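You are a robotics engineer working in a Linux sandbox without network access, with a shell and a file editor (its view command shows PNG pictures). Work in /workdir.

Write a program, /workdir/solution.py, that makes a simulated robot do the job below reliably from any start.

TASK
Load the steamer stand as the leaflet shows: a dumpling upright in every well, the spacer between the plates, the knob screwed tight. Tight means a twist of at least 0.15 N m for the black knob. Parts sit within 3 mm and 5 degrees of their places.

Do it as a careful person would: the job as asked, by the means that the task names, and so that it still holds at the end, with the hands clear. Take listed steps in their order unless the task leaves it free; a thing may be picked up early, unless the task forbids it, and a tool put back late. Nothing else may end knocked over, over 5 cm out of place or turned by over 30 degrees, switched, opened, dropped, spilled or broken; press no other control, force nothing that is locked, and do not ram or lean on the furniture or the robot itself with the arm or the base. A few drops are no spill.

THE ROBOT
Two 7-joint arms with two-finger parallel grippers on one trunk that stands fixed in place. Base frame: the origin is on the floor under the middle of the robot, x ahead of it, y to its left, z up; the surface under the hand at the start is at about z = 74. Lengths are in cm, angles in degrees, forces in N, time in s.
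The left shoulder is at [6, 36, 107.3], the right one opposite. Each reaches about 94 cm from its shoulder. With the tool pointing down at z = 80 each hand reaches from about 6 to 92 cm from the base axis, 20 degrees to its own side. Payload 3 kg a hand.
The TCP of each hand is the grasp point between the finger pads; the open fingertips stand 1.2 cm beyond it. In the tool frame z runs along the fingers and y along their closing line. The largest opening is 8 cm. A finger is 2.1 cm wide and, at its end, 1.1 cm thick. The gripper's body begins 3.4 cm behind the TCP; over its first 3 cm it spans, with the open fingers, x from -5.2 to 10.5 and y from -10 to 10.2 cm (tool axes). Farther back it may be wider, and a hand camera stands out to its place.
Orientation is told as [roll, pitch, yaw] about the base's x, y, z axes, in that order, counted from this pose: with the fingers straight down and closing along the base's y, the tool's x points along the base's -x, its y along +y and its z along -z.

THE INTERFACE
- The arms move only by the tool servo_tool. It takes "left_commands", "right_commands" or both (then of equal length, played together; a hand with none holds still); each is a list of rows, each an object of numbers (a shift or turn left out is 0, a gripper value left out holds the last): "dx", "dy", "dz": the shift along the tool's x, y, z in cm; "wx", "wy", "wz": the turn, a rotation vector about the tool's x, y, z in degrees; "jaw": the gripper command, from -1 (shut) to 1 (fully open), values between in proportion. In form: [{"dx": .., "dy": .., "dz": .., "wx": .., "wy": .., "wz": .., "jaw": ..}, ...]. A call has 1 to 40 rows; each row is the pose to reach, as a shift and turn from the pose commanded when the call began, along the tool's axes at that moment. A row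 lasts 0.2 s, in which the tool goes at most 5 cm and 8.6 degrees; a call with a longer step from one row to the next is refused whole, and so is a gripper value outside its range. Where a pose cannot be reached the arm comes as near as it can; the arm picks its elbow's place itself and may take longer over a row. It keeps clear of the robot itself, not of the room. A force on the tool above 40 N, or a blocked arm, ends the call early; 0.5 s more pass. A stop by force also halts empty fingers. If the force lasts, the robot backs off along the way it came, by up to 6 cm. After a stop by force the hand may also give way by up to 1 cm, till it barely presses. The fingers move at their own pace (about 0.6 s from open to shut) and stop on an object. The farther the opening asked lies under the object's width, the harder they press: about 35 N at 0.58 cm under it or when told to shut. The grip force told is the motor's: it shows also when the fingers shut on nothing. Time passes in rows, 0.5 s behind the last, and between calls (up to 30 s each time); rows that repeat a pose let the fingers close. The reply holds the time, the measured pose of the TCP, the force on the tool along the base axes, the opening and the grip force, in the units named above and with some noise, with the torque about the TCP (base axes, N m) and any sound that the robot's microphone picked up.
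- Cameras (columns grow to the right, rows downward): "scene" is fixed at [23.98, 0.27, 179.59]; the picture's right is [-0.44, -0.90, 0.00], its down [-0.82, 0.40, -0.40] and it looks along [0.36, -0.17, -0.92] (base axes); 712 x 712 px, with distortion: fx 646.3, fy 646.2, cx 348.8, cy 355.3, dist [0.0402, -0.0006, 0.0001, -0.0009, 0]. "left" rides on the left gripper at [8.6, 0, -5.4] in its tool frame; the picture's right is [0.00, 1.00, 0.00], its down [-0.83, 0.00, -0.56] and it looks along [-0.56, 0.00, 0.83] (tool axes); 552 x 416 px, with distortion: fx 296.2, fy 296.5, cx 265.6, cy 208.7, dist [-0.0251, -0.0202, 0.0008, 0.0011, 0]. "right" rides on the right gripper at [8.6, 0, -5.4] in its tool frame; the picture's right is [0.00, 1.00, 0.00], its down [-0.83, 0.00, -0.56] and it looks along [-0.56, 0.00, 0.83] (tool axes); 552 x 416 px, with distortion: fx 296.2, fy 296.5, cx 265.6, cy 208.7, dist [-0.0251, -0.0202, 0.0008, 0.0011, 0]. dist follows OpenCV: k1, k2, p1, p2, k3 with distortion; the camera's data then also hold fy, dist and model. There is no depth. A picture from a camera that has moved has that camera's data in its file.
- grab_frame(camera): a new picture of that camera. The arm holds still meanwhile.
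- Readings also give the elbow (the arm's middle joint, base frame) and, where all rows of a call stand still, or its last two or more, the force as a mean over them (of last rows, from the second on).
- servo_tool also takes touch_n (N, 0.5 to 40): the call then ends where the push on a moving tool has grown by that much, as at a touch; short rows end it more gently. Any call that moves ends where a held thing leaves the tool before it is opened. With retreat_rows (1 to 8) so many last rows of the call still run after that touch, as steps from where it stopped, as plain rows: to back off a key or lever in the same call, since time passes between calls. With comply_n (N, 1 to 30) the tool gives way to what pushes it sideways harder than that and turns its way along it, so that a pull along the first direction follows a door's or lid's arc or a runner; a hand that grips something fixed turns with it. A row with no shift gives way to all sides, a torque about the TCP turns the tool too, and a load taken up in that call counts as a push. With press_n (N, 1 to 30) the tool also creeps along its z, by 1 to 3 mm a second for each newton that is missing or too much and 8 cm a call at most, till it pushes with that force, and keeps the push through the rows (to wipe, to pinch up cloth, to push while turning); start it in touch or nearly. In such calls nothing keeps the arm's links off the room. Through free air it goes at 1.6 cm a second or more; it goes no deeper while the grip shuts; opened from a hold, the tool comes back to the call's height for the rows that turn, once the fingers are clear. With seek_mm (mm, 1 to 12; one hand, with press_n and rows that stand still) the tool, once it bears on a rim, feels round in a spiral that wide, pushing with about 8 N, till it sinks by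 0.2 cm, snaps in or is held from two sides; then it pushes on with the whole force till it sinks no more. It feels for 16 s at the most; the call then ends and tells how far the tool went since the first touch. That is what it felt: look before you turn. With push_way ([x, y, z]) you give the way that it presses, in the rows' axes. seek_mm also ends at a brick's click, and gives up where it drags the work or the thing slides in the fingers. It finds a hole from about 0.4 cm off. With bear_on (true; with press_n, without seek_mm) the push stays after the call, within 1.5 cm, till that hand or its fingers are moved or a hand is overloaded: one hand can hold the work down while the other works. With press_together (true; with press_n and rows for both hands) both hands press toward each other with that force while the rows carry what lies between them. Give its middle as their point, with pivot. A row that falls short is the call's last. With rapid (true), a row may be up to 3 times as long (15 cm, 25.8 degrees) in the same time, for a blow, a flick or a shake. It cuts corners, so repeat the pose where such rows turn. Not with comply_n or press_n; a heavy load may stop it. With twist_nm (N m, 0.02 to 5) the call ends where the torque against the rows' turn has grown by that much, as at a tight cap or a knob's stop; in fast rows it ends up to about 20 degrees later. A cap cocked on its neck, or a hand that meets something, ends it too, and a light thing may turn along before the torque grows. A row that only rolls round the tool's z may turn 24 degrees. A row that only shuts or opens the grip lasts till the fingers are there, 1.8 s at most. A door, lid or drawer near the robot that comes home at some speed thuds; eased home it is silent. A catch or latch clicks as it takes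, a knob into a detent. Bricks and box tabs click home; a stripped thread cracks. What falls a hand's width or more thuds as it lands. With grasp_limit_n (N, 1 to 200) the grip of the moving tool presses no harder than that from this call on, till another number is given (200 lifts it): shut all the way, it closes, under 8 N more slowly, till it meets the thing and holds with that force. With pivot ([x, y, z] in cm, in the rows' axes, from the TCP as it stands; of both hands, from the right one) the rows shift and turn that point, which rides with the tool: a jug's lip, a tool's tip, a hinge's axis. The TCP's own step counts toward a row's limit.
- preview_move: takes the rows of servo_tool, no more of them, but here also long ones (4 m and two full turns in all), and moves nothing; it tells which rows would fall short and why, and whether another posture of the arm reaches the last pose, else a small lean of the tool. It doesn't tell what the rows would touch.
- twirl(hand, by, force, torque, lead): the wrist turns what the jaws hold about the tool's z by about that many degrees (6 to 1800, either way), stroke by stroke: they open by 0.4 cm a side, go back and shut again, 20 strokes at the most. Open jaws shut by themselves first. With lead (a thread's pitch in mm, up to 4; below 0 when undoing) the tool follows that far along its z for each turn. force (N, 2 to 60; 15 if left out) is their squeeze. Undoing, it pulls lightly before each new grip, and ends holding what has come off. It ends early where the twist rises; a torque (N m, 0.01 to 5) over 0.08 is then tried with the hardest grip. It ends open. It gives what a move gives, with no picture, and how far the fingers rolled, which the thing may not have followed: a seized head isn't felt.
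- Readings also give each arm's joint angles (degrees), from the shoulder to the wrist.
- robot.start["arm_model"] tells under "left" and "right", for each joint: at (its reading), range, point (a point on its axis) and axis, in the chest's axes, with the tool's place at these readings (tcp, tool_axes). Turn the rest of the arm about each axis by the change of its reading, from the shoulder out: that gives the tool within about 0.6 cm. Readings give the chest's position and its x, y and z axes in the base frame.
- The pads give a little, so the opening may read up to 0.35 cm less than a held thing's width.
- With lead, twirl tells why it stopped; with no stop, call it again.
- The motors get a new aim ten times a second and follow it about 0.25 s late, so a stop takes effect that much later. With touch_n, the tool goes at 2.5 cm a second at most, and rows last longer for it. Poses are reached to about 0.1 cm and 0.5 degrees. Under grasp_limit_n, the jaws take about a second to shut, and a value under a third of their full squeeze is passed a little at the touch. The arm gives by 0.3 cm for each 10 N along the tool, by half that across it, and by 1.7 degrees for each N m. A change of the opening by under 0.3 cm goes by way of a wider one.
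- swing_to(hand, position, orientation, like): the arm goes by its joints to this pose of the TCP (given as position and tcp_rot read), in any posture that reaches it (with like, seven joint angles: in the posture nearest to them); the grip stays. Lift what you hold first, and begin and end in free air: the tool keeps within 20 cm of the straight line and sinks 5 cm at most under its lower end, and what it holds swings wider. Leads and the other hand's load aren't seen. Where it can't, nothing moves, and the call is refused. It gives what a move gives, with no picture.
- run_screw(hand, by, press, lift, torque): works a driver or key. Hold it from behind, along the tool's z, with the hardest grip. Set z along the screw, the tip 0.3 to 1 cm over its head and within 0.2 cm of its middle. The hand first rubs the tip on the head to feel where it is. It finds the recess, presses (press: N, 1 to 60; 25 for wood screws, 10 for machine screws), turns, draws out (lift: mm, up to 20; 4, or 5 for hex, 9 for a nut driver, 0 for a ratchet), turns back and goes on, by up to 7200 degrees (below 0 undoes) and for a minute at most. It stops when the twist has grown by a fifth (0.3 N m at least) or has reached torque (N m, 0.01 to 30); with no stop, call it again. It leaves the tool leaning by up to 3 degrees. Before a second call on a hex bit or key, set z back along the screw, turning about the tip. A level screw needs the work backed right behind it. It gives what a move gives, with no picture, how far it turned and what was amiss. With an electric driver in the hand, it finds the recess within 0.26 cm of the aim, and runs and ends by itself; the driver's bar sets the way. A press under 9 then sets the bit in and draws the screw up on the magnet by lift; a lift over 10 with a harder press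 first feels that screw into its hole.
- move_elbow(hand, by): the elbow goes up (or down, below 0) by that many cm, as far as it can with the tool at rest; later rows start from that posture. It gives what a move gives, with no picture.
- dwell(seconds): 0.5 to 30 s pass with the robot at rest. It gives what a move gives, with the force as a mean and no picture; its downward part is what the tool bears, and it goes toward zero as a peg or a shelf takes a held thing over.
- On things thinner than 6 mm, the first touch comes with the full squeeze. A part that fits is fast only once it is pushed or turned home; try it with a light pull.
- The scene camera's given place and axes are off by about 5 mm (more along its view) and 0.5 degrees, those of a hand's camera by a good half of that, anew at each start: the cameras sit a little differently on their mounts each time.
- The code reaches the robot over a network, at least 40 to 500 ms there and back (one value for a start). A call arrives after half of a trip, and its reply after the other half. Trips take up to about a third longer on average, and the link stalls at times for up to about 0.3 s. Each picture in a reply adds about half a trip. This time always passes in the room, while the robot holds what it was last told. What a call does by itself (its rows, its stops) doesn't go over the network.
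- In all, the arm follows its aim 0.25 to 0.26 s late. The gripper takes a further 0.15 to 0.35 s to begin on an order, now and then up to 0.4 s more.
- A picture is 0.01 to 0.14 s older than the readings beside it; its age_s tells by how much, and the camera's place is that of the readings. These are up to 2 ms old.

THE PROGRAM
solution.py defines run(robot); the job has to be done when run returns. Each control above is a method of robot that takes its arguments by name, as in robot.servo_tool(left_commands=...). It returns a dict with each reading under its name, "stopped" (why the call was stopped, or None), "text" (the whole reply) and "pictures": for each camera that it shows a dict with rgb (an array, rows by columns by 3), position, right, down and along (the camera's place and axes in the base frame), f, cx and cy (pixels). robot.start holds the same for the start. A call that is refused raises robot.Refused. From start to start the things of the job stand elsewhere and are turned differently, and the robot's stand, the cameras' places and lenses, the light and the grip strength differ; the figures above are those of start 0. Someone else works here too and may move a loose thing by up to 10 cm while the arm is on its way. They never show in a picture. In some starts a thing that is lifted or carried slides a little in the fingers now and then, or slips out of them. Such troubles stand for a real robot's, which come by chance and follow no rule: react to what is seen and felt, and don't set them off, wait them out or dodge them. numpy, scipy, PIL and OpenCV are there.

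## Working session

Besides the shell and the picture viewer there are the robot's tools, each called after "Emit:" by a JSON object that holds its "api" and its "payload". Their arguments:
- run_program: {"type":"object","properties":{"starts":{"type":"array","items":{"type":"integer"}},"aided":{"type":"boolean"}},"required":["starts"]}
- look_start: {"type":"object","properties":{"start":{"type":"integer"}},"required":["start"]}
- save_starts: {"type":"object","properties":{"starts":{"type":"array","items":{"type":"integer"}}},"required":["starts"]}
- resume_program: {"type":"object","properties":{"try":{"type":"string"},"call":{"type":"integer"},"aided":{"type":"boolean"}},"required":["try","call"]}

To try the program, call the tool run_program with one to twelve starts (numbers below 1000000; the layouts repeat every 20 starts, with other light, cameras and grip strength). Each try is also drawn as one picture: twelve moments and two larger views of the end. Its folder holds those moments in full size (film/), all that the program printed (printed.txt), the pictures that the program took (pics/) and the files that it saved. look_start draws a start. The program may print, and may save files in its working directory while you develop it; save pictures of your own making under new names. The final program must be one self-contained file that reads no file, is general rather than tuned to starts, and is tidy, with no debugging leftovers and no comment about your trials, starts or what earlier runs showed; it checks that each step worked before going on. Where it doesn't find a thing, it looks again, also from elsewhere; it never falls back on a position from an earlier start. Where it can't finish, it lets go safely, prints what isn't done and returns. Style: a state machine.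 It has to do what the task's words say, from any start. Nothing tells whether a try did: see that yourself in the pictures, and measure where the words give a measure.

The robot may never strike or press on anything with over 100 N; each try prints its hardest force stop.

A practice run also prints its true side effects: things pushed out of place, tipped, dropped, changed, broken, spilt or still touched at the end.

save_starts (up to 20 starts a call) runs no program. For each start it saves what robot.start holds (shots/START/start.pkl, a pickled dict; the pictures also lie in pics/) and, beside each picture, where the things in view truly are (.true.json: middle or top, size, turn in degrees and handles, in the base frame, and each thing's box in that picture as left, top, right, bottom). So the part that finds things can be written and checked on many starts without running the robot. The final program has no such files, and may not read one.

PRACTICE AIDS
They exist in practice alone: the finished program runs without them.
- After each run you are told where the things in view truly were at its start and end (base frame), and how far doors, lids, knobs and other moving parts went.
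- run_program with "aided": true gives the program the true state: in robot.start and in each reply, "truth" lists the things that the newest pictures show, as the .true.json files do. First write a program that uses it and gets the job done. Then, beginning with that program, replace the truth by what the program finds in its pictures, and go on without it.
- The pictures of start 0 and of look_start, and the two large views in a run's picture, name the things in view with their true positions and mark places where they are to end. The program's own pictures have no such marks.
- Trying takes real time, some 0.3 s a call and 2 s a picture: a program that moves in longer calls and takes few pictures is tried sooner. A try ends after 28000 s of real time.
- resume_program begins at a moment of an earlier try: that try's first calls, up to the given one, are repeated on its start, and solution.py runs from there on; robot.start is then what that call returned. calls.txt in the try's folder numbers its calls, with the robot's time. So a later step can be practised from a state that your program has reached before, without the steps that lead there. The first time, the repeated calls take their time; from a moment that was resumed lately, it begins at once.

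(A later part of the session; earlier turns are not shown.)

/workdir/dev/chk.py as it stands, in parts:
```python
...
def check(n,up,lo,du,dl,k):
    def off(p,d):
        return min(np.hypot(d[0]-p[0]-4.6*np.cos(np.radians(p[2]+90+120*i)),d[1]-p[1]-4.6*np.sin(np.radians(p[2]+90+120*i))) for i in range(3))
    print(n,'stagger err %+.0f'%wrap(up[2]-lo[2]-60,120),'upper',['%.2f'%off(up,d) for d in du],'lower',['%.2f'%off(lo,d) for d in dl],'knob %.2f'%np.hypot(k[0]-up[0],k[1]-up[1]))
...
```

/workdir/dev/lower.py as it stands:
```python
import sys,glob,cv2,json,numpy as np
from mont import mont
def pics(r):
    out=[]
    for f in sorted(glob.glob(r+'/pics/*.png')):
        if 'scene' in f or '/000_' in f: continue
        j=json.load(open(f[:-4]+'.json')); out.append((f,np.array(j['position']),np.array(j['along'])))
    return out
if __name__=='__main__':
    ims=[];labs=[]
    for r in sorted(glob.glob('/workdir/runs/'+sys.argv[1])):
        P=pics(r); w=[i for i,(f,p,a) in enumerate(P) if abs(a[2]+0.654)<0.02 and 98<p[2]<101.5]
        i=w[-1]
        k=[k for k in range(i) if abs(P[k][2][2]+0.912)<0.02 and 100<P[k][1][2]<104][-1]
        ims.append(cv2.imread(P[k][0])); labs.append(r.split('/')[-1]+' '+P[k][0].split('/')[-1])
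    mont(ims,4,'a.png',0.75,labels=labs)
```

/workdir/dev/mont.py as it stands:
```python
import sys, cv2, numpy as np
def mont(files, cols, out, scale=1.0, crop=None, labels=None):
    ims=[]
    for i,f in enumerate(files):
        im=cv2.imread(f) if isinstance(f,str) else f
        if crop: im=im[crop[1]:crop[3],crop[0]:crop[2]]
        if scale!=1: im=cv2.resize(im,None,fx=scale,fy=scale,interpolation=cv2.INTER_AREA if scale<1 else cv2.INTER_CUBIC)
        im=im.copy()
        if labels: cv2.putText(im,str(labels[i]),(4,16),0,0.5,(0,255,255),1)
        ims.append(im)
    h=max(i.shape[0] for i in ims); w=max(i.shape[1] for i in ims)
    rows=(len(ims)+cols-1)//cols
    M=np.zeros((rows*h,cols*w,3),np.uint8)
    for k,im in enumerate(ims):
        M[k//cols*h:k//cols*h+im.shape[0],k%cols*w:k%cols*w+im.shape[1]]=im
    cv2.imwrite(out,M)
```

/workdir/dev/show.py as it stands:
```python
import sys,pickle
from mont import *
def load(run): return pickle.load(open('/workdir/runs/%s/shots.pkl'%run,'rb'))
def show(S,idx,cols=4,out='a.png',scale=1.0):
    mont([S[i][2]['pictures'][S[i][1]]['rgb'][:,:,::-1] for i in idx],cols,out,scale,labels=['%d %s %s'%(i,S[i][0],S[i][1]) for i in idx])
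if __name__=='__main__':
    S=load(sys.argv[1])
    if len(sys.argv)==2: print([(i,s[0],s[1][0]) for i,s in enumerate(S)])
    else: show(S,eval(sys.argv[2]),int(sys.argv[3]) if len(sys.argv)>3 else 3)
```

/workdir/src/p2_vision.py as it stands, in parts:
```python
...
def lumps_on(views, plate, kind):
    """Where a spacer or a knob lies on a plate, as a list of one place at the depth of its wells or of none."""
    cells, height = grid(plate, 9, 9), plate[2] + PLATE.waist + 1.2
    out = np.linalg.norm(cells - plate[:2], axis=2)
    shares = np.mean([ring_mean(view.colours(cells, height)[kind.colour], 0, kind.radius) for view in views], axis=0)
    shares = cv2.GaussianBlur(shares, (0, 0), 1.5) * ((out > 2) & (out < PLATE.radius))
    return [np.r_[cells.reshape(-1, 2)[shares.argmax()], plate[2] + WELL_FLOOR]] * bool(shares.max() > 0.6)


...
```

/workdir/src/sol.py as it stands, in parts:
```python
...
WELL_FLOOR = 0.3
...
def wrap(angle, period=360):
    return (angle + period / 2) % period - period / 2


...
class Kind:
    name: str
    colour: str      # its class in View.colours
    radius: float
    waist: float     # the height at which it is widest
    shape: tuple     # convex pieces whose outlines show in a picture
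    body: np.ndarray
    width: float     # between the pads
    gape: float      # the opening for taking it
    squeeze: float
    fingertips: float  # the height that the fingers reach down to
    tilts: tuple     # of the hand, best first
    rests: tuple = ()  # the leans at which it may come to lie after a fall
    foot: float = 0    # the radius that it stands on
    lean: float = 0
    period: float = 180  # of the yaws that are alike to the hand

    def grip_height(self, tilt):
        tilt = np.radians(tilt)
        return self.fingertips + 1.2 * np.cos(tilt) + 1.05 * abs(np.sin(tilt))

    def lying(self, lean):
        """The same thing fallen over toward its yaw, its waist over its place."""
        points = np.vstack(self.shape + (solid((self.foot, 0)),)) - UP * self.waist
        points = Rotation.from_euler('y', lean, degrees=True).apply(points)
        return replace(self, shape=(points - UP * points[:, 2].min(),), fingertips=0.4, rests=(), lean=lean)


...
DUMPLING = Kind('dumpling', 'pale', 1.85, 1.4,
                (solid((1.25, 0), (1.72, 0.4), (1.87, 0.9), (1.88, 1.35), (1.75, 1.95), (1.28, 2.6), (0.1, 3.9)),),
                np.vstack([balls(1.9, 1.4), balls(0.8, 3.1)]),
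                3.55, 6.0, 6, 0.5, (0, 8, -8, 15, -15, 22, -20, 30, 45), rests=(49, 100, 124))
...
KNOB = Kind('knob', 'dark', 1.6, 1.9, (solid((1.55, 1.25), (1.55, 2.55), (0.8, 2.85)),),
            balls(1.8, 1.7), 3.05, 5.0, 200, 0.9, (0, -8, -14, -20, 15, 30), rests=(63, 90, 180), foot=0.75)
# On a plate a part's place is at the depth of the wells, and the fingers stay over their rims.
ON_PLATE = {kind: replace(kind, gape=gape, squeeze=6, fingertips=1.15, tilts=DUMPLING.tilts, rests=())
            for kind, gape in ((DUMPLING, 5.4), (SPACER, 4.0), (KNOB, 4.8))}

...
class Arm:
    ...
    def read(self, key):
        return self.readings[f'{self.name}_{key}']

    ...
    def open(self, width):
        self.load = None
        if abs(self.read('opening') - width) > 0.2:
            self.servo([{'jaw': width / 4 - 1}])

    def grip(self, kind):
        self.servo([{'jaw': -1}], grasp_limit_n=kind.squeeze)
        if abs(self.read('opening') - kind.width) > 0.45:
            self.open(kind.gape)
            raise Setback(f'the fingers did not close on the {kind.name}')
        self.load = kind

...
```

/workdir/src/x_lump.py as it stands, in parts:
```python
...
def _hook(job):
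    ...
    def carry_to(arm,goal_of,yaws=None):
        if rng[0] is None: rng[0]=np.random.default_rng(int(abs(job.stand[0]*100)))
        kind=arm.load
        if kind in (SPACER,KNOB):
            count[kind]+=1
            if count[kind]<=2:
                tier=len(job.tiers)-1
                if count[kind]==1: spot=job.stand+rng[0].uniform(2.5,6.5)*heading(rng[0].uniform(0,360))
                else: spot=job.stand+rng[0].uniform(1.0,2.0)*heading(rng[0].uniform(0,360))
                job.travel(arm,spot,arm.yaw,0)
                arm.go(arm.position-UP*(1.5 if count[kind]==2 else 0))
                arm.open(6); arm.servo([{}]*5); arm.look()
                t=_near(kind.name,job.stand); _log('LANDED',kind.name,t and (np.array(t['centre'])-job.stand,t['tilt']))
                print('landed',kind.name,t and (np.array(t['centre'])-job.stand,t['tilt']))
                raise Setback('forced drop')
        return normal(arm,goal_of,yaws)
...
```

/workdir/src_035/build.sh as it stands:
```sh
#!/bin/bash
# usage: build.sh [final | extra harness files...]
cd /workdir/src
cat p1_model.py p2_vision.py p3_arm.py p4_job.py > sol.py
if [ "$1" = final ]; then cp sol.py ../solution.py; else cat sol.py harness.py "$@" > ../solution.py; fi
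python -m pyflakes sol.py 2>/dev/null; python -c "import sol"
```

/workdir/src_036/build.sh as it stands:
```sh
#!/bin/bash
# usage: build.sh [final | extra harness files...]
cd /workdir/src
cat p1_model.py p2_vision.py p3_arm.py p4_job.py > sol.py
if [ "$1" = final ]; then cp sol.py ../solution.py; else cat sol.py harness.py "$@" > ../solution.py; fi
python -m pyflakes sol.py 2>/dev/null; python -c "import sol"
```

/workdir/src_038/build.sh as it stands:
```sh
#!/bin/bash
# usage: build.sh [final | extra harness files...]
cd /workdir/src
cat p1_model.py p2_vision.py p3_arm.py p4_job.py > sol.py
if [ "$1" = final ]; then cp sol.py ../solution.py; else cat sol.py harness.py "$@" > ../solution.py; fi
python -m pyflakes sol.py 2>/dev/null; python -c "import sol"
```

```bash
cd /workdir/src; python - <<'E'
def sub(f,a,b):
    s=open(f).read(); assert s.count(a)==1,(f,a,s.count(a)); open(f,'w').write(s.replace(a,b))
m,v,a='p1_model.py','p2_vision.py','p3_arm.py'
sub(m,"    lean: float = 0\n","    lean: float = 0\n    askew: float = 0  # how much wider it may be when it is taken across its corners\n")
sub(m,"fingertips=0.4, rests=(), lean=lean)","fingertips=0.4, rests=(), lean=lean,\n                       askew=0.6)")
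sub(m,"""ON_PLATE = {kind: replace(kind, gape=gape, squeeze=6, fingertips=1.15, tilts=DUMPLING.tilts, rests=())
""","""ON_PLATE = {kind: replace(kind, gape=gape, squeeze=6, fingertips=1.15, tilts=DUMPLING.tilts, rests=(), askew=0.6)
""")
sub(a,"if abs(self.read('opening') - kind.width) > 0.45:","if not -0.45 <= self.read('opening') - kind.width <= 0.45 + kind.askew:")
sub(v,"""    return [np.r_[cells.reshape(-1, 2)[shares.argmax()], plate[2] + WELL_FLOOR]] * bool(shares.max() > 0.6)
""","""    place = np.r_[cells.reshape(-1, 2)[shares.argmax()], plate[2] + WELL_FLOOR]
    return [place] if shares.max() > (0.6 if kind is KNOB else 0.4) else []
""")
E
sed -i 's/if kind in (SPACER,KNOB):/if kind is KNOB:/; s/if count\[kind\]==1: spot/if count[kind]<=2: spot/; s/1.5 if count\[kind\]==2 else 0/1.0/' x_lump.py; ./build.sh x_lump.py; awk 'length>120' sol.py; grep -n "def lying" -A7 sol.py
```

```text
128:    def lying(self, lean):
129-        """The same thing fallen over toward its yaw, its waist over its place."""
130-        points = np.vstack(self.shape + (solid((self.foot, 0)),)) - UP * self.waist
131-        points = Rotation.from_euler('y', lean, degrees=True).apply(points)
132-        return replace(self, shape=(points - UP * points[:, 2].min(),), fingertips=0.4, rests=(), lean=lean,
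133-                       askew=0.6)
134-
135-
```

Emit:
{"api": "run_program", "payload": {"starts": [36,10], "aided": true}}

```text
start 36: the program ran to its end; ended at 1651 s after 739 calls; force stops 0; side effects: none; picture: runs/040_start36/film.png
truly, at the start (base frame, cm): steamer stand middle [61.0, 7.0, 81.4], turned -90.0 degrees; steamer plate middle [74.5, 24.0, 76.8], turned -90.0 degrees; rice dumpling middle [55.0, -9.0, 76.9], turned -90.0 degrees; rice dumpling middle [55.0, -18.5, 76.9], turned -53.0 degrees; rice dumpling middle [54.8, -25.8, 76.9], turned 146.0 degrees; steamer plate middle [58.0, 34.0, 76.8], turned -90.0 degrees; rice dumpling middle [65.0, -9.0, 76.9], turned -90.0 degrees; rice dumpling middle [65.0, -18.5, 76.9], turned -53.0 degrees; rice dumpling middle [65.0, -28.0, 76.9], turned -16.0 degrees; brass spacer middle [76.1, -8.5, 76.1], turned 13.0 degrees; black knob middle [77.7, 35.9, 76.4], turned -65.0 degrees; brown board middle [66.0, 7.0, 74.5], turned -90.0 degrees
truly, at the end (base frame, cm): steamer plate middle [60.7, 6.3, 84.8], turned 175.0 degrees; rice dumpling middle [56.8, 4.1, 79.5], turned 71.0 degrees; rice dumpling middle [60.3, 1.9, 85.3], turned 155.0 degrees; steamer plate middle [60.8, 6.3, 79.0], turned -1.0 degrees; rice dumpling middle [56.9, 8.8, 85.3], turned -116.0 degrees; rice dumpling middle [64.8, 8.3, 85.3], turned -90.0 degrees; black knob middle [60.7, 6.3, 88.0], turned 41.0 degrees; orange t-shirt middle [58.8, 66.2, 77.8]; blue plastic basin middle [69.5, 65.7, 76.5], turned -90.0 degrees; checked towel middle [79.3, 66.5, 76.9]
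dumplings: the dumpling has moved
landed knob (array([-2.06,  4.86, 10.65]), 0)
knob: forced drop
landed knob (array([ 9.1 , 33.68,  1.55]), 90)
knob: forced drop
knob: the knob does not stand upright
knob: the knob does not stand upright
The steamer stand is loaded and its knob is tight.

start 10: the program ran to its end; ended at 1690 s after 687 calls; force stops 0; side effects: none; picture: runs/040_start10/film.png
truly, at the start (base frame, cm): steamer stand middle [51.0, 2.0, 81.4], turned -90.0 degrees; steamer plate middle [64.5, 19.0, 76.8], turned -90.0 degrees; rice dumpling middle [45.0, -14.0, 76.9], turned -90.0 degrees; rice dumpling middle [45.0, -23.5, 76.9], turned -53.0 degrees; rice dumpling middle [46.6, -33.1, 76.9], turned -119.0 degrees; steamer plate middle [48.0, 29.0, 76.8], turned -90.0 degrees; rice dumpling middle [56.5, -15.7, 76.9], turned 70.0 degrees; rice dumpling middle [55.0, -23.5, 76.9], turned -53.0 degrees; rice dumpling middle [55.0, -33.0, 76.9], turned -16.0 degrees; brass spacer middle [68.4, -14.4, 76.1], turned 86.0 degrees; black knob middle [67.0, 37.0, 76.4], turned -90.0 degrees; brown board middle [56.0, 2.0, 74.5], turned -90.0 degrees; steamer stand leaflet middle [86.5, -14.5, 87.3], turned -95.0 degrees
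truly, at the end (base frame, cm): steamer stand middle [51.0, 1.2, 81.4], turned -100.0 degrees; steamer plate middle [51.0, 1.1, 84.8], turned -60.0 degrees; rice dumpling middle [47.2, 3.5, 85.3], turned -97.0 degrees; rice dumpling middle [55.0, 3.4, 85.3], turned 128.0 degrees; steamer plate middle [51.1, 1.2, 79.0], turned 120.0 degrees; rice dumpling middle [47.1, -1.2, 79.5], turned -11.0 degrees; rice dumpling middle [55.0, -1.2, 79.5], turned -60.0 degrees; rice dumpling middle [51.1, -3.4, 85.3], turned -4.0 degrees; black knob middle [51.0, 1.2, 88.0], turned -138.0 degrees; orange t-shirt middle [48.9, 61.2, 77.8]; blue plastic basin middle [59.5, 60.7, 76.5], turned -90.0 degrees; checked towel middle [69.3, 61.5, 76.9]
landed knob (array([ 0.37, 22.06,  1.33]), 180)
knob: forced drop
knob: the knob does not stand upright
landed knob (array([-1.41,  4.74, 10.63]), 0)
knob: forced drop
The steamer stand is loaded and its knob is tight.
```

```bash
cd /workdir/dev; cat > t56.py <<'E'
from ul import *
from show import load
for run in sys.argv[1:]:
    S=load(run); out=[]; last=None
    for i,s in enumerate(S):
        T=s[2].get('truth') or []
        P={int(t['centre'][2]>82):t['yaw'] for t in T if t['name'].endswith('plate') and 78<t['centre'][2]<85.3}
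        if len(P)==2:
            e=wrap(P[1]-P[0]-60,120)
            if last is None or (P[0],P[1])!=last: out.append('%d:%s:%+.0f(%d,%d)'%(i,s[0].split('/')[0],e,P[0],P[1]))
            last=P[0],P[1]
    print(run,' '.join(out))
E
python t56.py 040_start36 040_start10 039_start3 039_start7 039_start21 039_start10 039_start36; grep -n "stagger" ../runs/040_start36/log.txt | cut -c1-170
```

```text
040_start36 64:upper_plate:+0(8,-172) 175:recover:-4(8,-176) 188:screw:-4(7,-177) 189:screw:-4(6,-178) 191:screw:-4(5,-179) 194:screw:-4(2,178) 195:screw:-5(2,177) 196:tighten:-4(0,176) 197:check_knob:-4(-1,175)
040_start10 56:upper_plate:+0(130,-50) 168:screw:+0(129,-51) 169:screw:+0(130,-50) 170:screw:-1(126,-55) 171:screw:+0(124,-56) 173:screw:-1(124,-57) 174:screw:+0(123,-57) 176:tighten:+0(121,-59) 177:check_knob:+0(120,-60)
039_start3 177:upper_plate:+0(4,-56) 283:recover:+1(4,-55) 314:screw:+1(2,-57) 317:screw:+0(2,-58) 320:screw:+1(0,-59) 322:tighten:+1(3,-56) 323:check_knob:+0(2,-58)
039_start7 247:upper_plate:-1(2,-179) 359:screw:-1(1,180) 361:screw:-2(1,179) 364:screw:-1(0,179) 365:tighten:-1(10,-171) 366:check_knob:-1(9,-172)
039_start21 122:upper_plate:+1(4,-55) 278:screw:+1(1,-58) 280:screw:+0(1,-59) 282:screw:+1(0,-59) 285:screw:+0(0,-60) 286:tighten:+1(3,-56)
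039_start10 208:upper_plate:+0(129,-51) 357:recover:+1(129,-50) 399:screw:+0(127,-53) 400:screw:+1(125,-54) 403:screw:+1(122,-57) 404:screw:+1(121,-58) 405:screw:+1(120,-59) 407:tighten:+0(123,-57) 408:check_knob:+0(122,-58)
039_start36 217:upper_plate:+0(4,-56) 300:make_room:+0(5,-55) 401:recover:-1(5,-56)
295: 471.1 l stagger/sight_lower_plate/stand_by/go [56.4, 34.54, 97.25] [-0.1, -15.0, -80.1] F [-0.4, -0.3, -0.3] Tz 0.0 op 4.03 ff 0.0 J [ -6   0   4 135  21  44 -97] E1
296: 471.1 PIC 65 left stagger/sight_lower_plate/look
```

```bash
cd /workdir/src; ./build.sh final; cd ..; cp -r src src_041; cmp solution.py src/sol.py && echo clean; diff runs/038_start314/solution.py solution.py | grep '^>' | cut -c1-130; awk 'length>120' solution.py | wc -l
```

```text
clean
> from collections import Counter
> MAX_SETBACKS = 14  # at any one stage of the loading
>     askew: float = 0  # how much wider it may be when it is taken across its corners
>         return replace(self, shape=(points - UP * points[:, 2].min(),), fingertips=0.4, rests=(), lean=lean,
>                        askew=0.6)
>     views: list = field(default_factory=list)  # of it, since it was last spotted
> # On a plate a part's place is at the depth of the wells, and the fingers stay over their rims.
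> ON_PLATE = {kind: replace(kind, gape=gape, squeeze=6, fingertips=1.15, tilts=DUMPLING.tilts, rests=(), askew=0.6)
>             for kind, gape in ((DUMPLING, 5.4), (SPACER, 4.0), (KNOB, 4.8))}
>     reaches = (20, 10, 6, 4)
> def lumps_on(views, plate, kind):
>     """Where a spacer or a knob lies on a plate, as a list of one place at the depth of its wells or of none."""
>     cells, height = grid(plate, 9, 9), plate[2] + PLATE.waist + 1.2
>     out = np.linalg.norm(cells - plate[:2], axis=2)
>     shares = np.mean([ring_mean(view.colours(cells, height)[kind.colour], 0, kind.radius) for view in views], axis=0)
>     shares = cv2.GaussianBlur(shares, (0, 0), 1.5) * ((out > 2) & (out < PLATE.radius))
>     place = np.r_[cells.reshape(-1, 2)[shares.argmax()], plate[2] + WELL_FLOOR]
>     return [place] if shares.max() > (0.6 if kind is KNOB else 0.4) else []
> 
> 
>         if not -0.45 <= self.read('opening') - kind.width <= 0.45 + kind.askew:
>         self.spacer_on = self.staggered = self.knob_on = self.tight = False
>         self.stuck = Counter()  # the setbacks, by the number of parts still to be loaded
>         part.pose, part.views = pose, part.views + [view]
>         return self.well(*well) + UP * (ON_PLATE[DUMPLING].fingertips - kind.fingertips)
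>     def take_off(self, strays, seated):
>         """Moves one stray from a plate to the board; where all are wedged in, a seated dumpling beside them."""
>         self.loose += strays
>         neighbours = [Part(ON_PLATE[DUMPLING], upright(place)) for place in seated.values()
>                       if span(place, strays[0].pose) < 6]
>         arm, part, yaw, tilt = self.grip_in_place(*strays, *neighbours)
>         self.hover(arm, part, yaw, tilt)
>         self.straddle(arm, part, yaw, tilt)
>         self.close_on(arm, part, tilt)
>         self.empty_wells({well for well in seated if span(seated[well], part.pose) < 1.5})
>         self.set_aside(arm, part)
>         self.suspect = Part(next(kind for kind in ON_PLATE if ON_PLATE[kind] is part.kind), upright(self.origin))
> 
>             pose, score = measure(view, ON_PLATE[DUMPLING], upright(self.well(*well)), doubt=0.6)
>                 arm, *grip = self.grip_in_place(Part(ON_PLATE[DUMPLING], pose))
>         if len(self.filled) == 3 and not self.staggered:
>             return self.upper_plate if self.spacer_on else self.spacer
>         if len(self.filled) < 6:
>             return self.check_wells
>         self.view_stack(self.left)
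>             self.staggered = True
>         if not self.on_board(KNOB) and self.sits_on_rod(self.view_stack(self.left), KNOB, (KNOB_SEAT + STUD_TOP) / 2):
>             self.knob_on = True
>             return self.screw
>         near = [part for part in self.on_board(kind) if span(part.pose, guess) < 4]
>         spotted = min(near or [Part(kind, guess)], key=lambda part: span(part.pose, guess))
>         spotted.views = self.circle(self.arms_for(spotted.pose)[0], spotted.pose, back=8, tilt=-15)
>         part = toppled(spotted.views, kind, spotted.pose)
>         """Looks on the plates for small parts that have fallen there, and puts them back on the board."""
>         short = [kind for kind in ON_PLATE if len(self.on_board(kind)) < self.wanted()[kind]]
>         for plate in [self.top()] * bool(self.tiers) + self.on_board(PLATE) * bool(short):
>             views = self.circle(self.arms_for(plate.pose)[0], plate.pose)
>             strays = [Part(ON_PLATE[kind], upright(place)) for kind in short if kind is not DUMPLING
>                       for place in lumps_on(views, plate.pose, kind)]
>             for score, place in dumplings_on(views, plate.pose):
>                 if (not known and score > (0.3 if DUMPLING in short else 0.36)
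>                         and all(span(place, stray.pose) > 2 for stray in strays)):
>                     strays.append(Part(ON_PLATE[DUMPLING], upright(place)))
>                 self.take_off(strays, seated)
>         self.stuck[sum(self.wanted().values())] += 1
>         if state == self.upper_plate and len(self.tiers) < 2:
>             self.pending = self.check_wells
>         elif state not in (self.recover, self.make_room, self.stand_up, self.gather_strays):
>         return self.recover if max(self.stuck.values()) <= MAX_SETBACKS else self.give_up
0
```

Emit:
{"api": "run_program", "payload": {"starts": [334,321,322,324,326,327,328,333,337,340]}}

```text
start 334: the program ran to its end; ended at 836 s after 379 calls; force stops 0; side effects: none; picture: runs/041_start334/film.png
truly, at the start (base frame, cm): steamer stand middle [55.1, 11.9, 81.4], turned -90.0 degrees; steamer plate middle [68.6, 28.9, 76.8], turned -90.0 degrees; rice dumpling middle [49.2, -4.1, 76.9], turned -90.0 degrees; rice dumpling middle [49.2, -13.6, 76.9], turned -53.0 degrees; rice dumpling middle [48.0, -20.9, 76.9], turned -88.0 degrees; steamer plate middle [51.2, 37.3, 76.8], turned 90.0 degrees; rice dumpling middle [58.0, -2.5, 76.9], turned 69.0 degrees; rice dumpling middle [57.7, -15.3, 76.9], turned 29.0 degrees; rice dumpling middle [57.3, -21.9, 76.9], turned 121.0 degrees; brass spacer middle [71.2, -4.1, 76.1], turned -90.0 degrees; black knob middle [71.1, 46.9, 76.4], turned -90.0 degrees; brown board middle [60.1, 11.9, 74.5], turned -90.0 degrees; steamer stand leaflet middle [93.8, -8.8, 87.3], turned -90.0 degrees
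truly, at the end (base frame, cm): steamer plate middle [55.9, 12.5, 84.8], turned -170.0 degrees; rice dumpling middle [52.4, 9.6, 79.5], turned 45.0 degrees; rice dumpling middle [56.7, 8.0, 85.3], turned -62.0 degrees; steamer plate middle [55.9, 12.5, 79.0], turned 130.0 degrees; rice dumpling middle [51.6, 14.2, 85.3], turned -24.0 degrees; rice dumpling middle [59.4, 15.5, 85.3], turned 115.0 degrees; black knob middle [55.8, 12.5, 88.0], turned -105.0 degrees; orange t-shirt middle [53.8, 71.2, 77.8]; blue plastic basin middle [64.5, 70.7, 76.5], turned -90.0 degrees; checked towel middle [74.3, 71.5, 76.9]
dumplings: the dumpling has moved
The steamer stand is loaded and its knob is tight.

start 321: the program ran to its end; ended at 934 s after 472 calls; force stops 0; side effects: none; picture: runs/041_start321/film.png
truly, at the start (base frame, cm): steamer stand middle [61.0, 2.0, 81.4], turned -90.0 degrees; steamer plate middle [74.5, 19.0, 76.8], turned -90.0 degrees; rice dumpling middle [53.1, -12.2, 76.9], turned 6.0 degrees; rice dumpling middle [53.8, -21.8, 76.9], turned -133.0 degrees; rice dumpling middle [53.1, -30.9, 76.9], turned 37.0 degrees; steamer plate middle [58.0, 29.0, 76.8], turned -90.0 degrees; rice dumpling middle [65.0, -14.0, 76.9], turned -90.0 degrees; rice dumpling middle [64.7, -21.8, 76.9], turned 120.0 degrees; rice dumpling middle [65.0, -33.0, 76.9], turned -16.0 degrees; brass spacer middle [77.0, -14.0, 76.1], turned -90.0 degrees; black knob middle [77.0, 37.0, 76.4], turned -90.0 degrees; brown board middle [66.0, 2.0, 74.5], turned -90.0 degrees
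truly, at the end (base frame, cm): steamer stand middle [61.5, 2.0, 81.4], turned -94.0 degrees; steamer plate middle [61.5, 2.0, 84.8], turned -58.0 degrees; rice dumpling middle [57.7, -0.3, 79.5], turned 171.0 degrees; rice dumpling middle [57.6, 4.1, 85.3], turned -105.0 degrees; rice dumpling middle [61.7, -2.5, 85.3], turned 128.0 degrees; steamer plate middle [61.5, 2.0, 79.0], turned 2.0 degrees; rice dumpling middle [61.4, 6.6, 79.5], turned -47.0 degrees; rice dumpling middle [65.6, -0.1, 79.5], turned 113.0 degrees; rice dumpling middle [65.5, 4.4, 85.3], turned 26.0 degrees; brass spacer middle [61.4, 2.0, 81.9], turned -85.0 degrees; black knob middle [61.5, 2.0, 88.0], turned 180.0 degrees; orange t-shirt middle [58.9, 61.2, 77.8]; blue plastic basin middle [69.5, 60.7, 76.5], turned -90.0 degrees; checked towel middle [79.3, 61.5, 76.9]
spacer: the spacer slipped out of the fingers
spacer: the spacer slipped out of the fingers
upper_plate: the plate slipped out of the fingers
The steamer stand is loaded and its knob is tight.

start 322: the program ran to its end; ended at 945 s after 466 calls; force stops 0; side effects: none; picture: runs/041_start322/film.png
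truly, at the start (base frame, cm): steamer stand middle [66.2, 7.3, 81.4], turned -90.0 degrees; steamer plate middle [79.6, 24.4, 76.8], turned -90.0 degrees; rice dumpling middle [60.3, -8.7, 76.9], turned -90.0 degrees; rice dumpling middle [60.3, -18.2, 76.9], turned -53.0 degrees; rice dumpling middle [60.4, -27.7, 76.9], turned -16.0 degrees; steamer plate middle [63.1, 34.3, 76.8], turned -90.0 degrees; rice dumpling middle [68.9, -7.3, 76.9], turned 145.0 degrees; rice dumpling middle [70.3, -18.2, 76.9], turned -53.0 degrees; rice dumpling middle [70.4, -27.7, 76.9], turned -16.0 degrees; brass spacer middle [80.0, -7.1, 76.1], turned -8.0 degrees; black knob middle [80.8, 37.5, 76.4], turned 52.0 degrees; brown board middle [71.2, 7.3, 74.5], turned -90.0 degrees
truly, at the end (base frame, cm): steamer stand middle [66.3, 8.0, 81.4], turned -97.0 degrees; steamer plate middle [66.3, 8.0, 84.8], turned -61.0 degrees; rice dumpling middle [62.4, 5.8, 79.5], turned 33.0 degrees; rice dumpling middle [62.3, 10.5, 85.3], turned -88.0 degrees; rice dumpling middle [70.3, 10.3, 85.3], turned -85.0 degrees; steamer plate middle [66.3, 8.0, 79.0], turned -1.0 degrees; rice dumpling middle [70.3, 5.7, 79.5], turned -113.0 degrees; rice dumpling middle [66.2, 3.4, 85.3], turned 6.0 degrees; black knob middle [66.3, 8.0, 88.0], turned 63.0 degrees; orange t-shirt middle [63.8, 66.2, 77.8]; blue plastic basin middle [74.5, 65.7, 76.5], turned -90.0 degrees
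lower_plate: the plate slipped out of the fingers
spacer: the spacer slipped out of the fingers
dumplings: the dumpling slipped out of the fingers
dumplings: the right hand did not get through: stopped in row 5 (right hand): the force on the tool changed by as much as was asked; the commanded pose now lies on the row's line, as far along as the tool got
The steamer stand is loaded and its knob is tight.

start 324: the program ran to its end; ended at 921 s after 478 calls; force stops 0; side effects: none; picture: runs/041_start324/film.png
truly, at the start (base frame, cm): steamer stand middle [71.7, 1.9, 81.4], turned -90.0 degrees; steamer plate middle [85.1, 18.9, 76.8], turned -90.0 degrees; rice dumpling middle [65.7, -14.2, 76.9], turned -90.0 degrees; rice dumpling middle [65.4, -25.6, 76.9], turned 130.0 degrees; rice dumpling middle [65.8, -33.2, 76.9], turned -16.0 degrees; steamer plate middle [68.6, 28.9, 76.8], turned -90.0 degrees; rice dumpling middle [75.7, -14.1, 76.9], turned -90.0 degrees; rice dumpling middle [75.8, -23.6, 76.9], turned -53.0 degrees; rice dumpling middle [75.8, -33.1, 76.9], turned -16.0 degrees; brass spacer middle [87.7, -14.1, 76.1], turned -90.0 degrees; black knob middle [86.3, 34.1, 76.4], turned -111.0 degrees; brown board middle [76.7, 1.9, 74.5], turned -90.0 degrees
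truly, at the end (base frame, cm): steamer plate middle [71.5, 1.5, 84.8], turned 177.0 degrees; rice dumpling middle [67.4, -0.7, 79.5], turned 46.0 degrees; rice dumpling middle [67.6, 4.0, 85.3], turned 160.0 degrees; rice dumpling middle [75.5, 3.5, 85.3], turned -3.0 degrees; steamer plate middle [71.5, 1.5, 79.0], turned -124.0 degrees; rice dumpling middle [75.3, -1.1, 79.5], turned -59.0 degrees; rice dumpling middle [71.2, -3.0, 85.3], turned 25.0 degrees; black knob middle [71.5, 1.5, 88.0], turned 5.0 degrees; orange t-shirt middle [68.9, 61.2, 77.8]; blue plastic basin middle [79.5, 60.7, 76.5], turned -90.0 degrees; checked towel middle [89.3, 61.5, 76.9]
dumplings: the dumpling slipped out of the fingers
spacer: the spacer slipped out of the fingers
knob: the knob had to be brought to a better place first
The steamer stand is loaded and its knob is tight.

start 326: the program ran to its end; ended at 716 s after 386 calls; force stops 0; side effects: none; picture: runs/041_start326/film.png
truly, at the start (base frame, cm): steamer stand middle [61.2, 7.7, 81.4], turned -90.0 degrees; steamer plate middle [74.7, 24.7, 76.8], turned -90.0 degrees; rice dumpling middle [55.2, -8.3, 76.9], turned -90.0 degrees; rice dumpling middle [56.3, -17.4, 76.9], turned -57.0 degrees; rice dumpling middle [55.2, -27.3, 76.9], turned -16.0 degrees; steamer plate middle [58.2, 34.7, 76.8], turned -90.0 degrees; rice dumpling middle [65.2, -8.3, 76.9], turned -90.0 degrees; rice dumpling middle [65.2, -17.8, 76.9], turned -53.0 degrees; rice dumpling middle [66.3, -26.2, 76.9], turned 33.0 degrees; brass spacer middle [78.8, -7.1, 76.1], turned -120.0 degrees; black knob middle [77.9, 37.6, 76.4], turned 104.0 degrees; brown board middle [66.2, 7.7, 74.5], turned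 -90.0 degrees
truly, at the end (base frame, cm): steamer plate middle [61.3, 7.0, 84.8], turned -59.0 degrees; rice dumpling middle [57.3, 4.7, 79.5], turned 71.0 degrees; rice dumpling middle [65.2, 9.5, 85.3], turned -52.0 degrees; steamer plate middle [61.3, 7.1, 79.0], turned 1.0 degrees; rice dumpling middle [57.2, 9.2, 85.3], turned -97.0 degrees; rice dumpling middle [61.2, 2.4, 85.3], turned 41.0 degrees; black knob middle [61.3, 7.1, 88.0], turned 75.0 degrees; orange t-shirt middle [58.9, 66.2, 77.8]; blue plastic basin middle [69.5, 65.7, 76.5], turned -90.0 degrees; checked towel middle [79.3, 66.5, 76.9]
dumplings: the dumpling slipped out of the fingers
The steamer stand is loaded and its knob is tight.

start 327: the program ran to its end; ended at 686 s after 357 calls; force stops 0; side effects: none; picture: runs/041_start327/film.png
truly, at the start (base frame, cm): steamer stand middle [62.9, 5.0, 81.4], turned -118.0 degrees; steamer plate middle [74.5, 24.0, 76.8], turned -90.0 degrees; rice dumpling middle [55.0, -9.0, 76.9], turned -90.0 degrees; rice dumpling middle [55.0, -18.5, 76.9], turned -53.0 degrees; rice dumpling middle [55.3, -26.5, 76.9], turned 151.0 degrees; steamer plate middle [58.0, 34.0, 76.8], turned -90.0 degrees; rice dumpling middle [65.0, -9.0, 76.9], turned -90.0 degrees; rice dumpling middle [65.0, -18.5, 76.9], turned -53.0 degrees; rice dumpling middle [66.1, -27.1, 76.9], turned 82.0 degrees; brass spacer middle [77.0, -9.0, 76.1], turned -90.0 degrees; black knob middle [77.0, 42.0, 76.4], turned -90.0 degrees; brown board middle [66.0, 7.0, 74.5], turned -90.0 degrees
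truly, at the end (base frame, cm): steamer plate middle [62.6, 5.6, 84.8], turned -60.0 degrees; rice dumpling middle [58.7, 3.2, 79.5], turned 72.0 degrees; rice dumpling middle [58.6, 7.9, 85.3], turned -99.0 degrees; rice dumpling middle [66.6, 8.0, 85.3], turned 149.0 degrees; steamer plate middle [62.6, 5.6, 79.0], turned 0.0 degrees; rice dumpling middle [62.6, 1.0, 85.3], turned 90.0 degrees; black knob middle [62.6, 5.6, 88.0], turned -131.0 degrees; orange t-shirt middle [58.8, 66.2, 77.8]; blue plastic basin middle [69.5, 65.7, 76.5], turned -90.0 degrees; checked towel middle [79.3, 66.5, 76.9]
The steamer stand is loaded and its knob is tight.

start 328: the program ran to its end; ended at 718 s after 392 calls; force stops 0; side effects: none; picture: runs/041_start328/film.png
truly, at the start (base frame, cm): steamer stand middle [67.0, -4.9, 81.4], turned 162.0 degrees; steamer plate middle [79.5, 14.0, 76.8], turned -90.0 degrees; rice dumpling middle [61.1, -19.2, 76.9], turned -36.0 degrees; rice dumpling middle [60.0, -28.5, 76.9], turned -53.0 degrees; rice dumpling middle [60.0, -38.0, 76.9], turned -16.0 degrees; steamer plate middle [63.0, 24.0, 76.8], turned -90.0 degrees; rice dumpling middle [70.0, -19.0, 76.9], turned -90.0 degrees; rice dumpling middle [69.6, -29.5, 76.9], turned -20.0 degrees; rice dumpling middle [70.0, -38.0, 76.9], turned -16.0 degrees; brass spacer middle [79.4, -19.9, 76.1], turned -31.0 degrees; black knob middle [80.4, 29.3, 76.4], turned 171.0 degrees; brown board middle [71.0, -3.0, 74.5], turned -90.0 degrees
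truly, at the end (base frame, cm): steamer stand middle [67.9, -4.9, 81.4], turned 154.0 degrees; steamer plate middle [67.9, -4.9, 84.8], turned -71.0 degrees; rice dumpling middle [63.5, -6.4, 79.5], turned 105.0 degrees; rice dumpling middle [71.4, -8.1, 79.5], turned -76.0 degrees; rice dumpling middle [72.3, -3.5, 85.3], turned -26.0 degrees; steamer plate middle [67.9, -4.9, 79.0], turned 109.0 degrees; rice dumpling middle [64.6, -1.9, 85.3], turned -74.0 degrees; rice dumpling middle [67.0, -9.3, 85.3], turned -9.0 degrees; black knob middle [67.9, -4.9, 88.0], turned -126.0 degrees; orange t-shirt middle [63.8, 56.2, 77.8]; blue plastic basin middle [74.5, 55.7, 76.5], turned -90.0 degrees; checked towel middle [84.3, 56.5, 76.9]
The steamer stand is loaded and its knob is tight.

start 333: the program ran to its end; ended at 878 s after 463 calls; force stops 0; side effects: none; picture: runs/041_start333/film.png
truly, at the start (base frame, cm): steamer stand middle [56.0, -3.0, 81.4], turned -90.0 degrees; steamer plate middle [69.5, 14.0, 76.8], turned -90.0 degrees; rice dumpling middle [50.0, -19.0, 76.9], turned -90.0 degrees; rice dumpling middle [50.0, -28.5, 76.9], turned -53.0 degrees; rice dumpling middle [48.8, -35.8, 76.9], turned -30.0 degrees; steamer plate middle [53.0, 24.0, 76.8], turned -90.0 degrees; rice dumpling middle [60.0, -19.0, 76.9], turned -90.0 degrees; rice dumpling middle [61.4, -27.3, 76.9], turned 97.0 degrees; rice dumpling middle [59.9, -36.4, 76.9], turned -129.0 degrees; brass spacer middle [70.5, -20.7, 76.1], turned 106.0 degrees; black knob middle [71.9, 26.1, 76.4], turned 128.0 degrees; brown board middle [61.0, -3.0, 74.5], turned -90.0 degrees
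truly, at the end (base frame, cm): steamer stand middle [56.7, -2.9, 81.4], turned -94.0 degrees; steamer plate middle [56.7, -2.9, 84.8], turned -60.0 degrees; rice dumpling middle [52.7, -5.2, 79.5], turned 72.0 degrees; rice dumpling middle [60.7, -0.6, 85.3], turned 19.0 degrees; steamer plate middle [56.7, -2.9, 79.0], turned 0.0 degrees; rice dumpling middle [56.7, 1.7, 79.5], turned -44.0 degrees; rice dumpling middle [52.7, -0.5, 85.3], turned 122.0 degrees; rice dumpling middle [56.8, -7.5, 85.3], turned -33.0 degrees; black knob middle [56.7, -2.9, 88.0], turned -154.0 degrees; orange t-shirt middle [53.8, 56.2, 77.8]; blue plastic basin middle [64.5, 55.7, 76.5], turned -90.0 degrees
dumplings: the dumpling has moved
dumplings: the dumpling slipped out of the fingers
spacer: the spacer slipped out of the fingers
The steamer stand is loaded and its knob is tight.

start 337: the program ran to its end; ended at 735 s after 366 calls; force stops 0; side effects: none; picture: runs/041_start337/film.png
truly, at the start (base frame, cm): steamer stand middle [65.9, -3.3, 81.4], turned -90.0 degrees; steamer plate middle [79.4, 13.6, 76.8], turned -90.0 degrees; rice dumpling middle [58.9, -17.8, 76.9], turned 29.0 degrees; rice dumpling middle [58.8, -28.6, 76.9], turned -67.0 degrees; rice dumpling middle [59.8, -38.3, 76.9], turned -16.0 degrees; steamer plate middle [62.9, 23.7, 76.8], turned -90.0 degrees; rice dumpling middle [70.2, -18.3, 76.9], turned 6.0 degrees; rice dumpling middle [69.8, -28.8, 76.9], turned -53.0 degrees; rice dumpling middle [68.7, -40.0, 76.9], turned -105.0 degrees; brass spacer middle [81.9, -19.4, 76.1], turned -90.0 degrees; black knob middle [82.3, 28.8, 76.4], turned -105.0 degrees; brown board middle [70.9, -3.3, 74.5],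 turned -90.0 degrees
truly, at the end (base frame, cm): steamer stand middle [65.9, -3.4, 81.4], turned -92.0 degrees; steamer plate middle [65.9, -3.3, 84.8], turned -63.0 degrees; rice dumpling middle [61.8, -5.4, 79.5], turned -173.0 degrees; rice dumpling middle [62.1, -0.8, 85.3], turned -105.0 degrees; rice dumpling middle [65.7, -8.0, 85.3], turned 9.0 degrees; steamer plate middle [65.9, -3.3, 79.0], turned 116.0 degrees; rice dumpling middle [69.7, -5.9, 79.5], turned -106.0 degrees; rice dumpling middle [69.9, -1.3, 85.3], turned -105.0 degrees; black knob middle [65.9, -3.4, 88.0], turned -19.0 degrees; orange t-shirt middle [63.8, 56.2, 77.8]; blue plastic basin middle [74.5, 55.7, 76.5], turned -90.0 degrees; checked towel middle [84.3, 56.5, 76.9]
The steamer stand is loaded and its knob is tight.

start 340: the program ran to its end; ended at 1086 s after 568 calls; force stops 0; side effects: none; picture: runs/041_start340/film.png
truly, at the start (base frame, cm): steamer stand middle [55.6, -8.6, 81.4], turned -89.0 degrees; steamer plate middle [68.8, 8.6, 76.8], turned -89.0 degrees; rice dumpling middle [48.2, -25.3, 76.9], turned -134.0 degrees; rice dumpling middle [49.9, -34.2, 76.9], turned -52.0 degrees; rice dumpling middle [50.3, -45.1, 76.9], turned 175.0 degrees; steamer plate middle [52.2, 18.4, 76.8], turned -89.0 degrees; rice dumpling middle [59.8, -24.5, 76.9], turned -89.0 degrees; rice dumpling middle [61.8, -35.9, 76.9], turned -5.0 degrees; rice dumpling middle [60.0, -43.5, 76.9], turned -15.0 degrees; brass spacer middle [71.8, -24.4, 76.1], turned -89.0 degrees; black knob middle [71.1, 26.6, 76.4], turned -89.0 degrees; brown board middle [60.5, -8.5, 74.5], turned -89.0 degrees
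truly, at the end (base frame, cm): steamer stand middle [55.8, -8.6, 81.4], turned -93.0 degrees; steamer plate middle [55.8, -8.6, 84.8], turned -64.0 degrees; rice dumpling middle [51.7, -10.5, 79.5], turned 26.0 degrees; rice dumpling middle [59.5, -11.2, 79.5], turned -88.0 degrees; rice dumpling middle [59.9, -6.5, 85.3], turned 169.0 degrees; steamer plate middle [55.8, -8.6, 79.0], turned -4.0 degrees; rice dumpling middle [52.0, -6.0, 85.3], turned 27.0 degrees; rice dumpling middle [55.5, -13.2, 85.3], turned 63.0 degrees; black knob middle [55.8, -8.6, 88.0], turned 75.0 degrees; orange t-shirt middle [53.8, 51.2, 77.8]; blue plastic basin middle [64.5, 50.7, 76.5], turned -90.0 degrees; checked towel middle [74.3, 51.5, 76.9]
dumplings: the dumpling slipped out of the fingers
spacer: the spacer slipped out of the fingers
spacer: the spacer has moved
spacer: the spacer slipped out of the fingers
dumplings: the dumpling slipped out of the fingers
dumplings: the dumpling slipped out of the fingers
dumplings: the dumpling slipped out of the fingers
The steamer stand is loaded and its knob is tight.
```

```bash
cd /workdir/dev; python - <<'E'
from chk import check
check(334,(55.9,12.5,-170),(55.9,12.5,130),[(56.7,8),(51.6,14.2),(59.4,15.5)],[(52.4,9.6)],(55.8,12.5))
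check(321,(61.5,2,-58),(61.5,2,2),[(57.6,4.1),(61.7,-2.5),(65.5,4.4)],[(57.7,-.3),(61.4,6.6),(65.6,-.1)],(61.5,2))
check(322,(66.3,8,-61),(66.3,8,-1),[(62.3,10.5),(70.3,10.3),(66.2,3.4)],[(62.4,5.8),(70.3,5.7)],(66.3,8))
check(324,(71.5,1.5,177),(71.5,1.5,-124),[(67.6,4),(75.5,3.5),(71.2,-3)],[(67.4,-.7),(75.3,-1.1)],(71.5,1.5))
check(326,(61.3,7,-59),(61.3,7.1,1),[(65.2,9.5),(57.2,9.2),(61.2,2.4)],[(57.3,4.7)],(61.3,7.1))
check(327,(62.6,5.6,-60),(62.6,5.6,0),[(58.6,7.9),(66.6,8),(62.6,1)],[(58.7,3.2)],(62.6,5.6))
check(328,(67.9,-4.9,-71),(67.9,-4.9,109),[(72.3,-3.5),(64.6,-1.9),(67,-9.3)],[(63.5,-6.4),(71.4,-8.1)],(67.9,-4.9))
check(333,(56.7,-2.9,-60),(56.7,-2.9,0),[(60.7,-.6),(52.7,-.5),(56.8,-7.5)],[(52.7,-5.2),(56.7,1.7)],(56.7,-2.9))
check(337,(65.9,-3.3,-63),(65.9,-3.3,116),[(62.1,-.8),(65.7,-8),(69.9,-1.3)],[(61.8,-5.4),(69.7,-5.9)],(65.9,-3.4))
check(340,(55.8,-8.6,-64),(55.8,-8.6,-4),[(59.9,-6.5),(52,-6),(55.5,-13.2)],[(51.7,-10.5),(59.5,-11.2)],(55.8,-8.6))
print('run 038')
check(309,(57.3,18.9,-172),(57.3,18.8,-111),[(60.8,21.8),(53,20.6),(57.9,14.3)],[(56.6,23.4),(53.7,16)],(57.3,18.9))
check(310,(52.3,2.2,-63),(52.3,2.2,118),[(48.6,4.5),(56.5,4.3),(52.2,-2.5)],[(48.3,0)],(52.3,2.2))
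check(311,(56.5,2.7,-61),(56.5,2.7,-1),[(52.6,5),(56.4,-1.9),(60.5,4.8)],[(52.6,.4)],(56.5,2.6))
check(312,(59.6,1.7,176),(59.6,1.7,-4),[(59.4,-2.9),(55.8,4.3),(63.8,3.6)],[(55.5,-.4),(63.5,-.9)],(59.6,1.7))
check(315,(56.1,7.3,-174),(56.2,7.3,7),[(51.9,9.1),(56.7,2.7),(59.9,10)],[(52.6,4.4),(60.5,5.5),(55.6,11.9)],(56.1,7.3))
check(316,(60.8,6.8,-55),(60.8,6.8,5),[(56.7,8.8),(61.2,2.2),(64.6,9.5)],[(57,4.1)],(60.8,6.8))
check(318,(61.1,-3.1,-59),(61.1,-3.1,1),[(57,-.8),(64.9,-.7),(61.2,-7.7)],[(57.1,-5.5)],(61.1,-3.1))
check(319,(61.2,7,-174),(61.1,7,5),[(57.1,8.8),(64.9,9.7),(61.7,2.4)],[(57.3,4.3)],(61.2,7))
check(300,(56.3,-8.4,-60),(56.3,-8.4,0),[(60.3,-6.1),(52.4,-6),(56.3,-12.9)],[(52.3,-10.8)],(56.3,-8.4))
check(303,(56.5,-2.9,-62),(56.5,-2.9,-1),[(52.6,-.5),(60.6,-.7),(56.3,-7.4)],[(52.5,-5)],(56.5,-2.9))
check(305,(67.2,6,-58),(67.2,5.9,1),[(63.2,8.1),(71.1,8.4),(67.3,1.4)],[(63.3,3.4)],(67.2,6))
E
cat > lower2.py <<'E'
from lower import *
ims=[];labs=[]
for r in sorted(glob.glob('/workdir/runs/'+sys.argv[1])):
    P=pics(r); w=[i for i,(f,p,a) in enumerate(P) if abs(a[2]+0.654)<0.02 and 98<p[2]<101.5]
    i=w[-2]
    k=[k for k in range(i) if abs(P[k][2][2]+0.912)<0.02 and 100<P[k][1][2]<104][-1]
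    for j in (k,len(P)-1):
        ims.append(cv2.imread(P[j][0])[0:300,100:440]); labs.append(r.split('_')[-1]+' '+P[j][0].split('/')[-1])
mont(ims,6,'a.png',0.95,labels=labs)
E
python lower2.py '041_*'; cd ../runs/041_start322; cat printed.txt | cut -c1-80
```

```text
334 stagger err +0 upper ['0.03', '0.13', '0.05'] lower ['0.06'] knob 0.10
321 stagger err +0 upper ['0.17', '0.10', '0.11'] lower ['0.17', '0.06', '0.07'] knob 0.00
322 stagger err +0 upper ['0.14', '0.07', '0.02'] lower ['0.13', '0.09'] knob 0.00
324 stagger err +1 upper ['0.04', '0.13', '0.11'] lower ['0.19', '0.03'] knob 0.00
326 stagger err +0 upper ['0.14', '0.08', '0.18'] lower ['0.06'] knob 0.10
327 stagger err +0 upper ['0.02', '0.10', '0.00'] lower ['0.13'] knob 0.00
328 stagger err +0 upper ['0.11', '0.17', '0.12'] lower ['0.05', '0.18'] knob 0.00
333 stagger err +0 upper ['0.02', '0.10', '0.10'] lower ['0.02', '0.00'] knob 0.00
337 stagger err +1 upper ['0.06', '0.11', '0.13'] lower ['0.09', '0.03'] knob 0.10
340 stagger err +0 upper ['0.09', '0.03', '0.02'] lower ['0.12', '0.12'] knob 0.00
run 038
309 stagger err -1 upper ['0.14', '0.04', '0.06'] lower ['0.06', '0.10'] knob 0.00
310 stagger err -1 upper ['0.26', '0.10', '0.18'] lower ['0.07'] knob 0.00
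311 stagger err +0 upper ['0.08', '0.02', '0.13'] lower ['0.14'] knob 0.10
312 stagger err +0 upper ['0.12', '0.03', '0.13'] lower ['0.09', '0.09'] knob 0.00
315 stagger err -1 upper ['0.07', '0.12', '0.08'] lower ['0.15', '0.07', '0.05'] knob 0.00
316 stagger err +0 upper ['0.09', '0.02', '0.07'] lower ['0.07'] knob 0.00
318 stagger err +0 upper ['0.10', '0.15', '0.02'] lower ['0.06'] knob 0.00
319 stagger err +1 upper ['0.12', '0.02', '0.03'] lower ['0.07'] knob 0.00
300 stagger err +0 upper ['0.02', '0.13', '0.10'] lower ['0.10'] knob 0.00
303 stagger err -1 upper ['0.04', '0.06', '0.10'] lower ['0.13'] knob 0.00
305 stagger err +1 upper ['0.09', '0.04', '0.06'] lower ['0.14'] knob 0.00
lower_plate: the plate slipped out of the fingers
spacer: the spacer slipped out of the fingers
dumplings: the dumpling slipped out of the fingers
dumplings: the right hand did not get through: stopped in row 5 (right hand): th
The steamer stand is loaded and its knob is tight.
```

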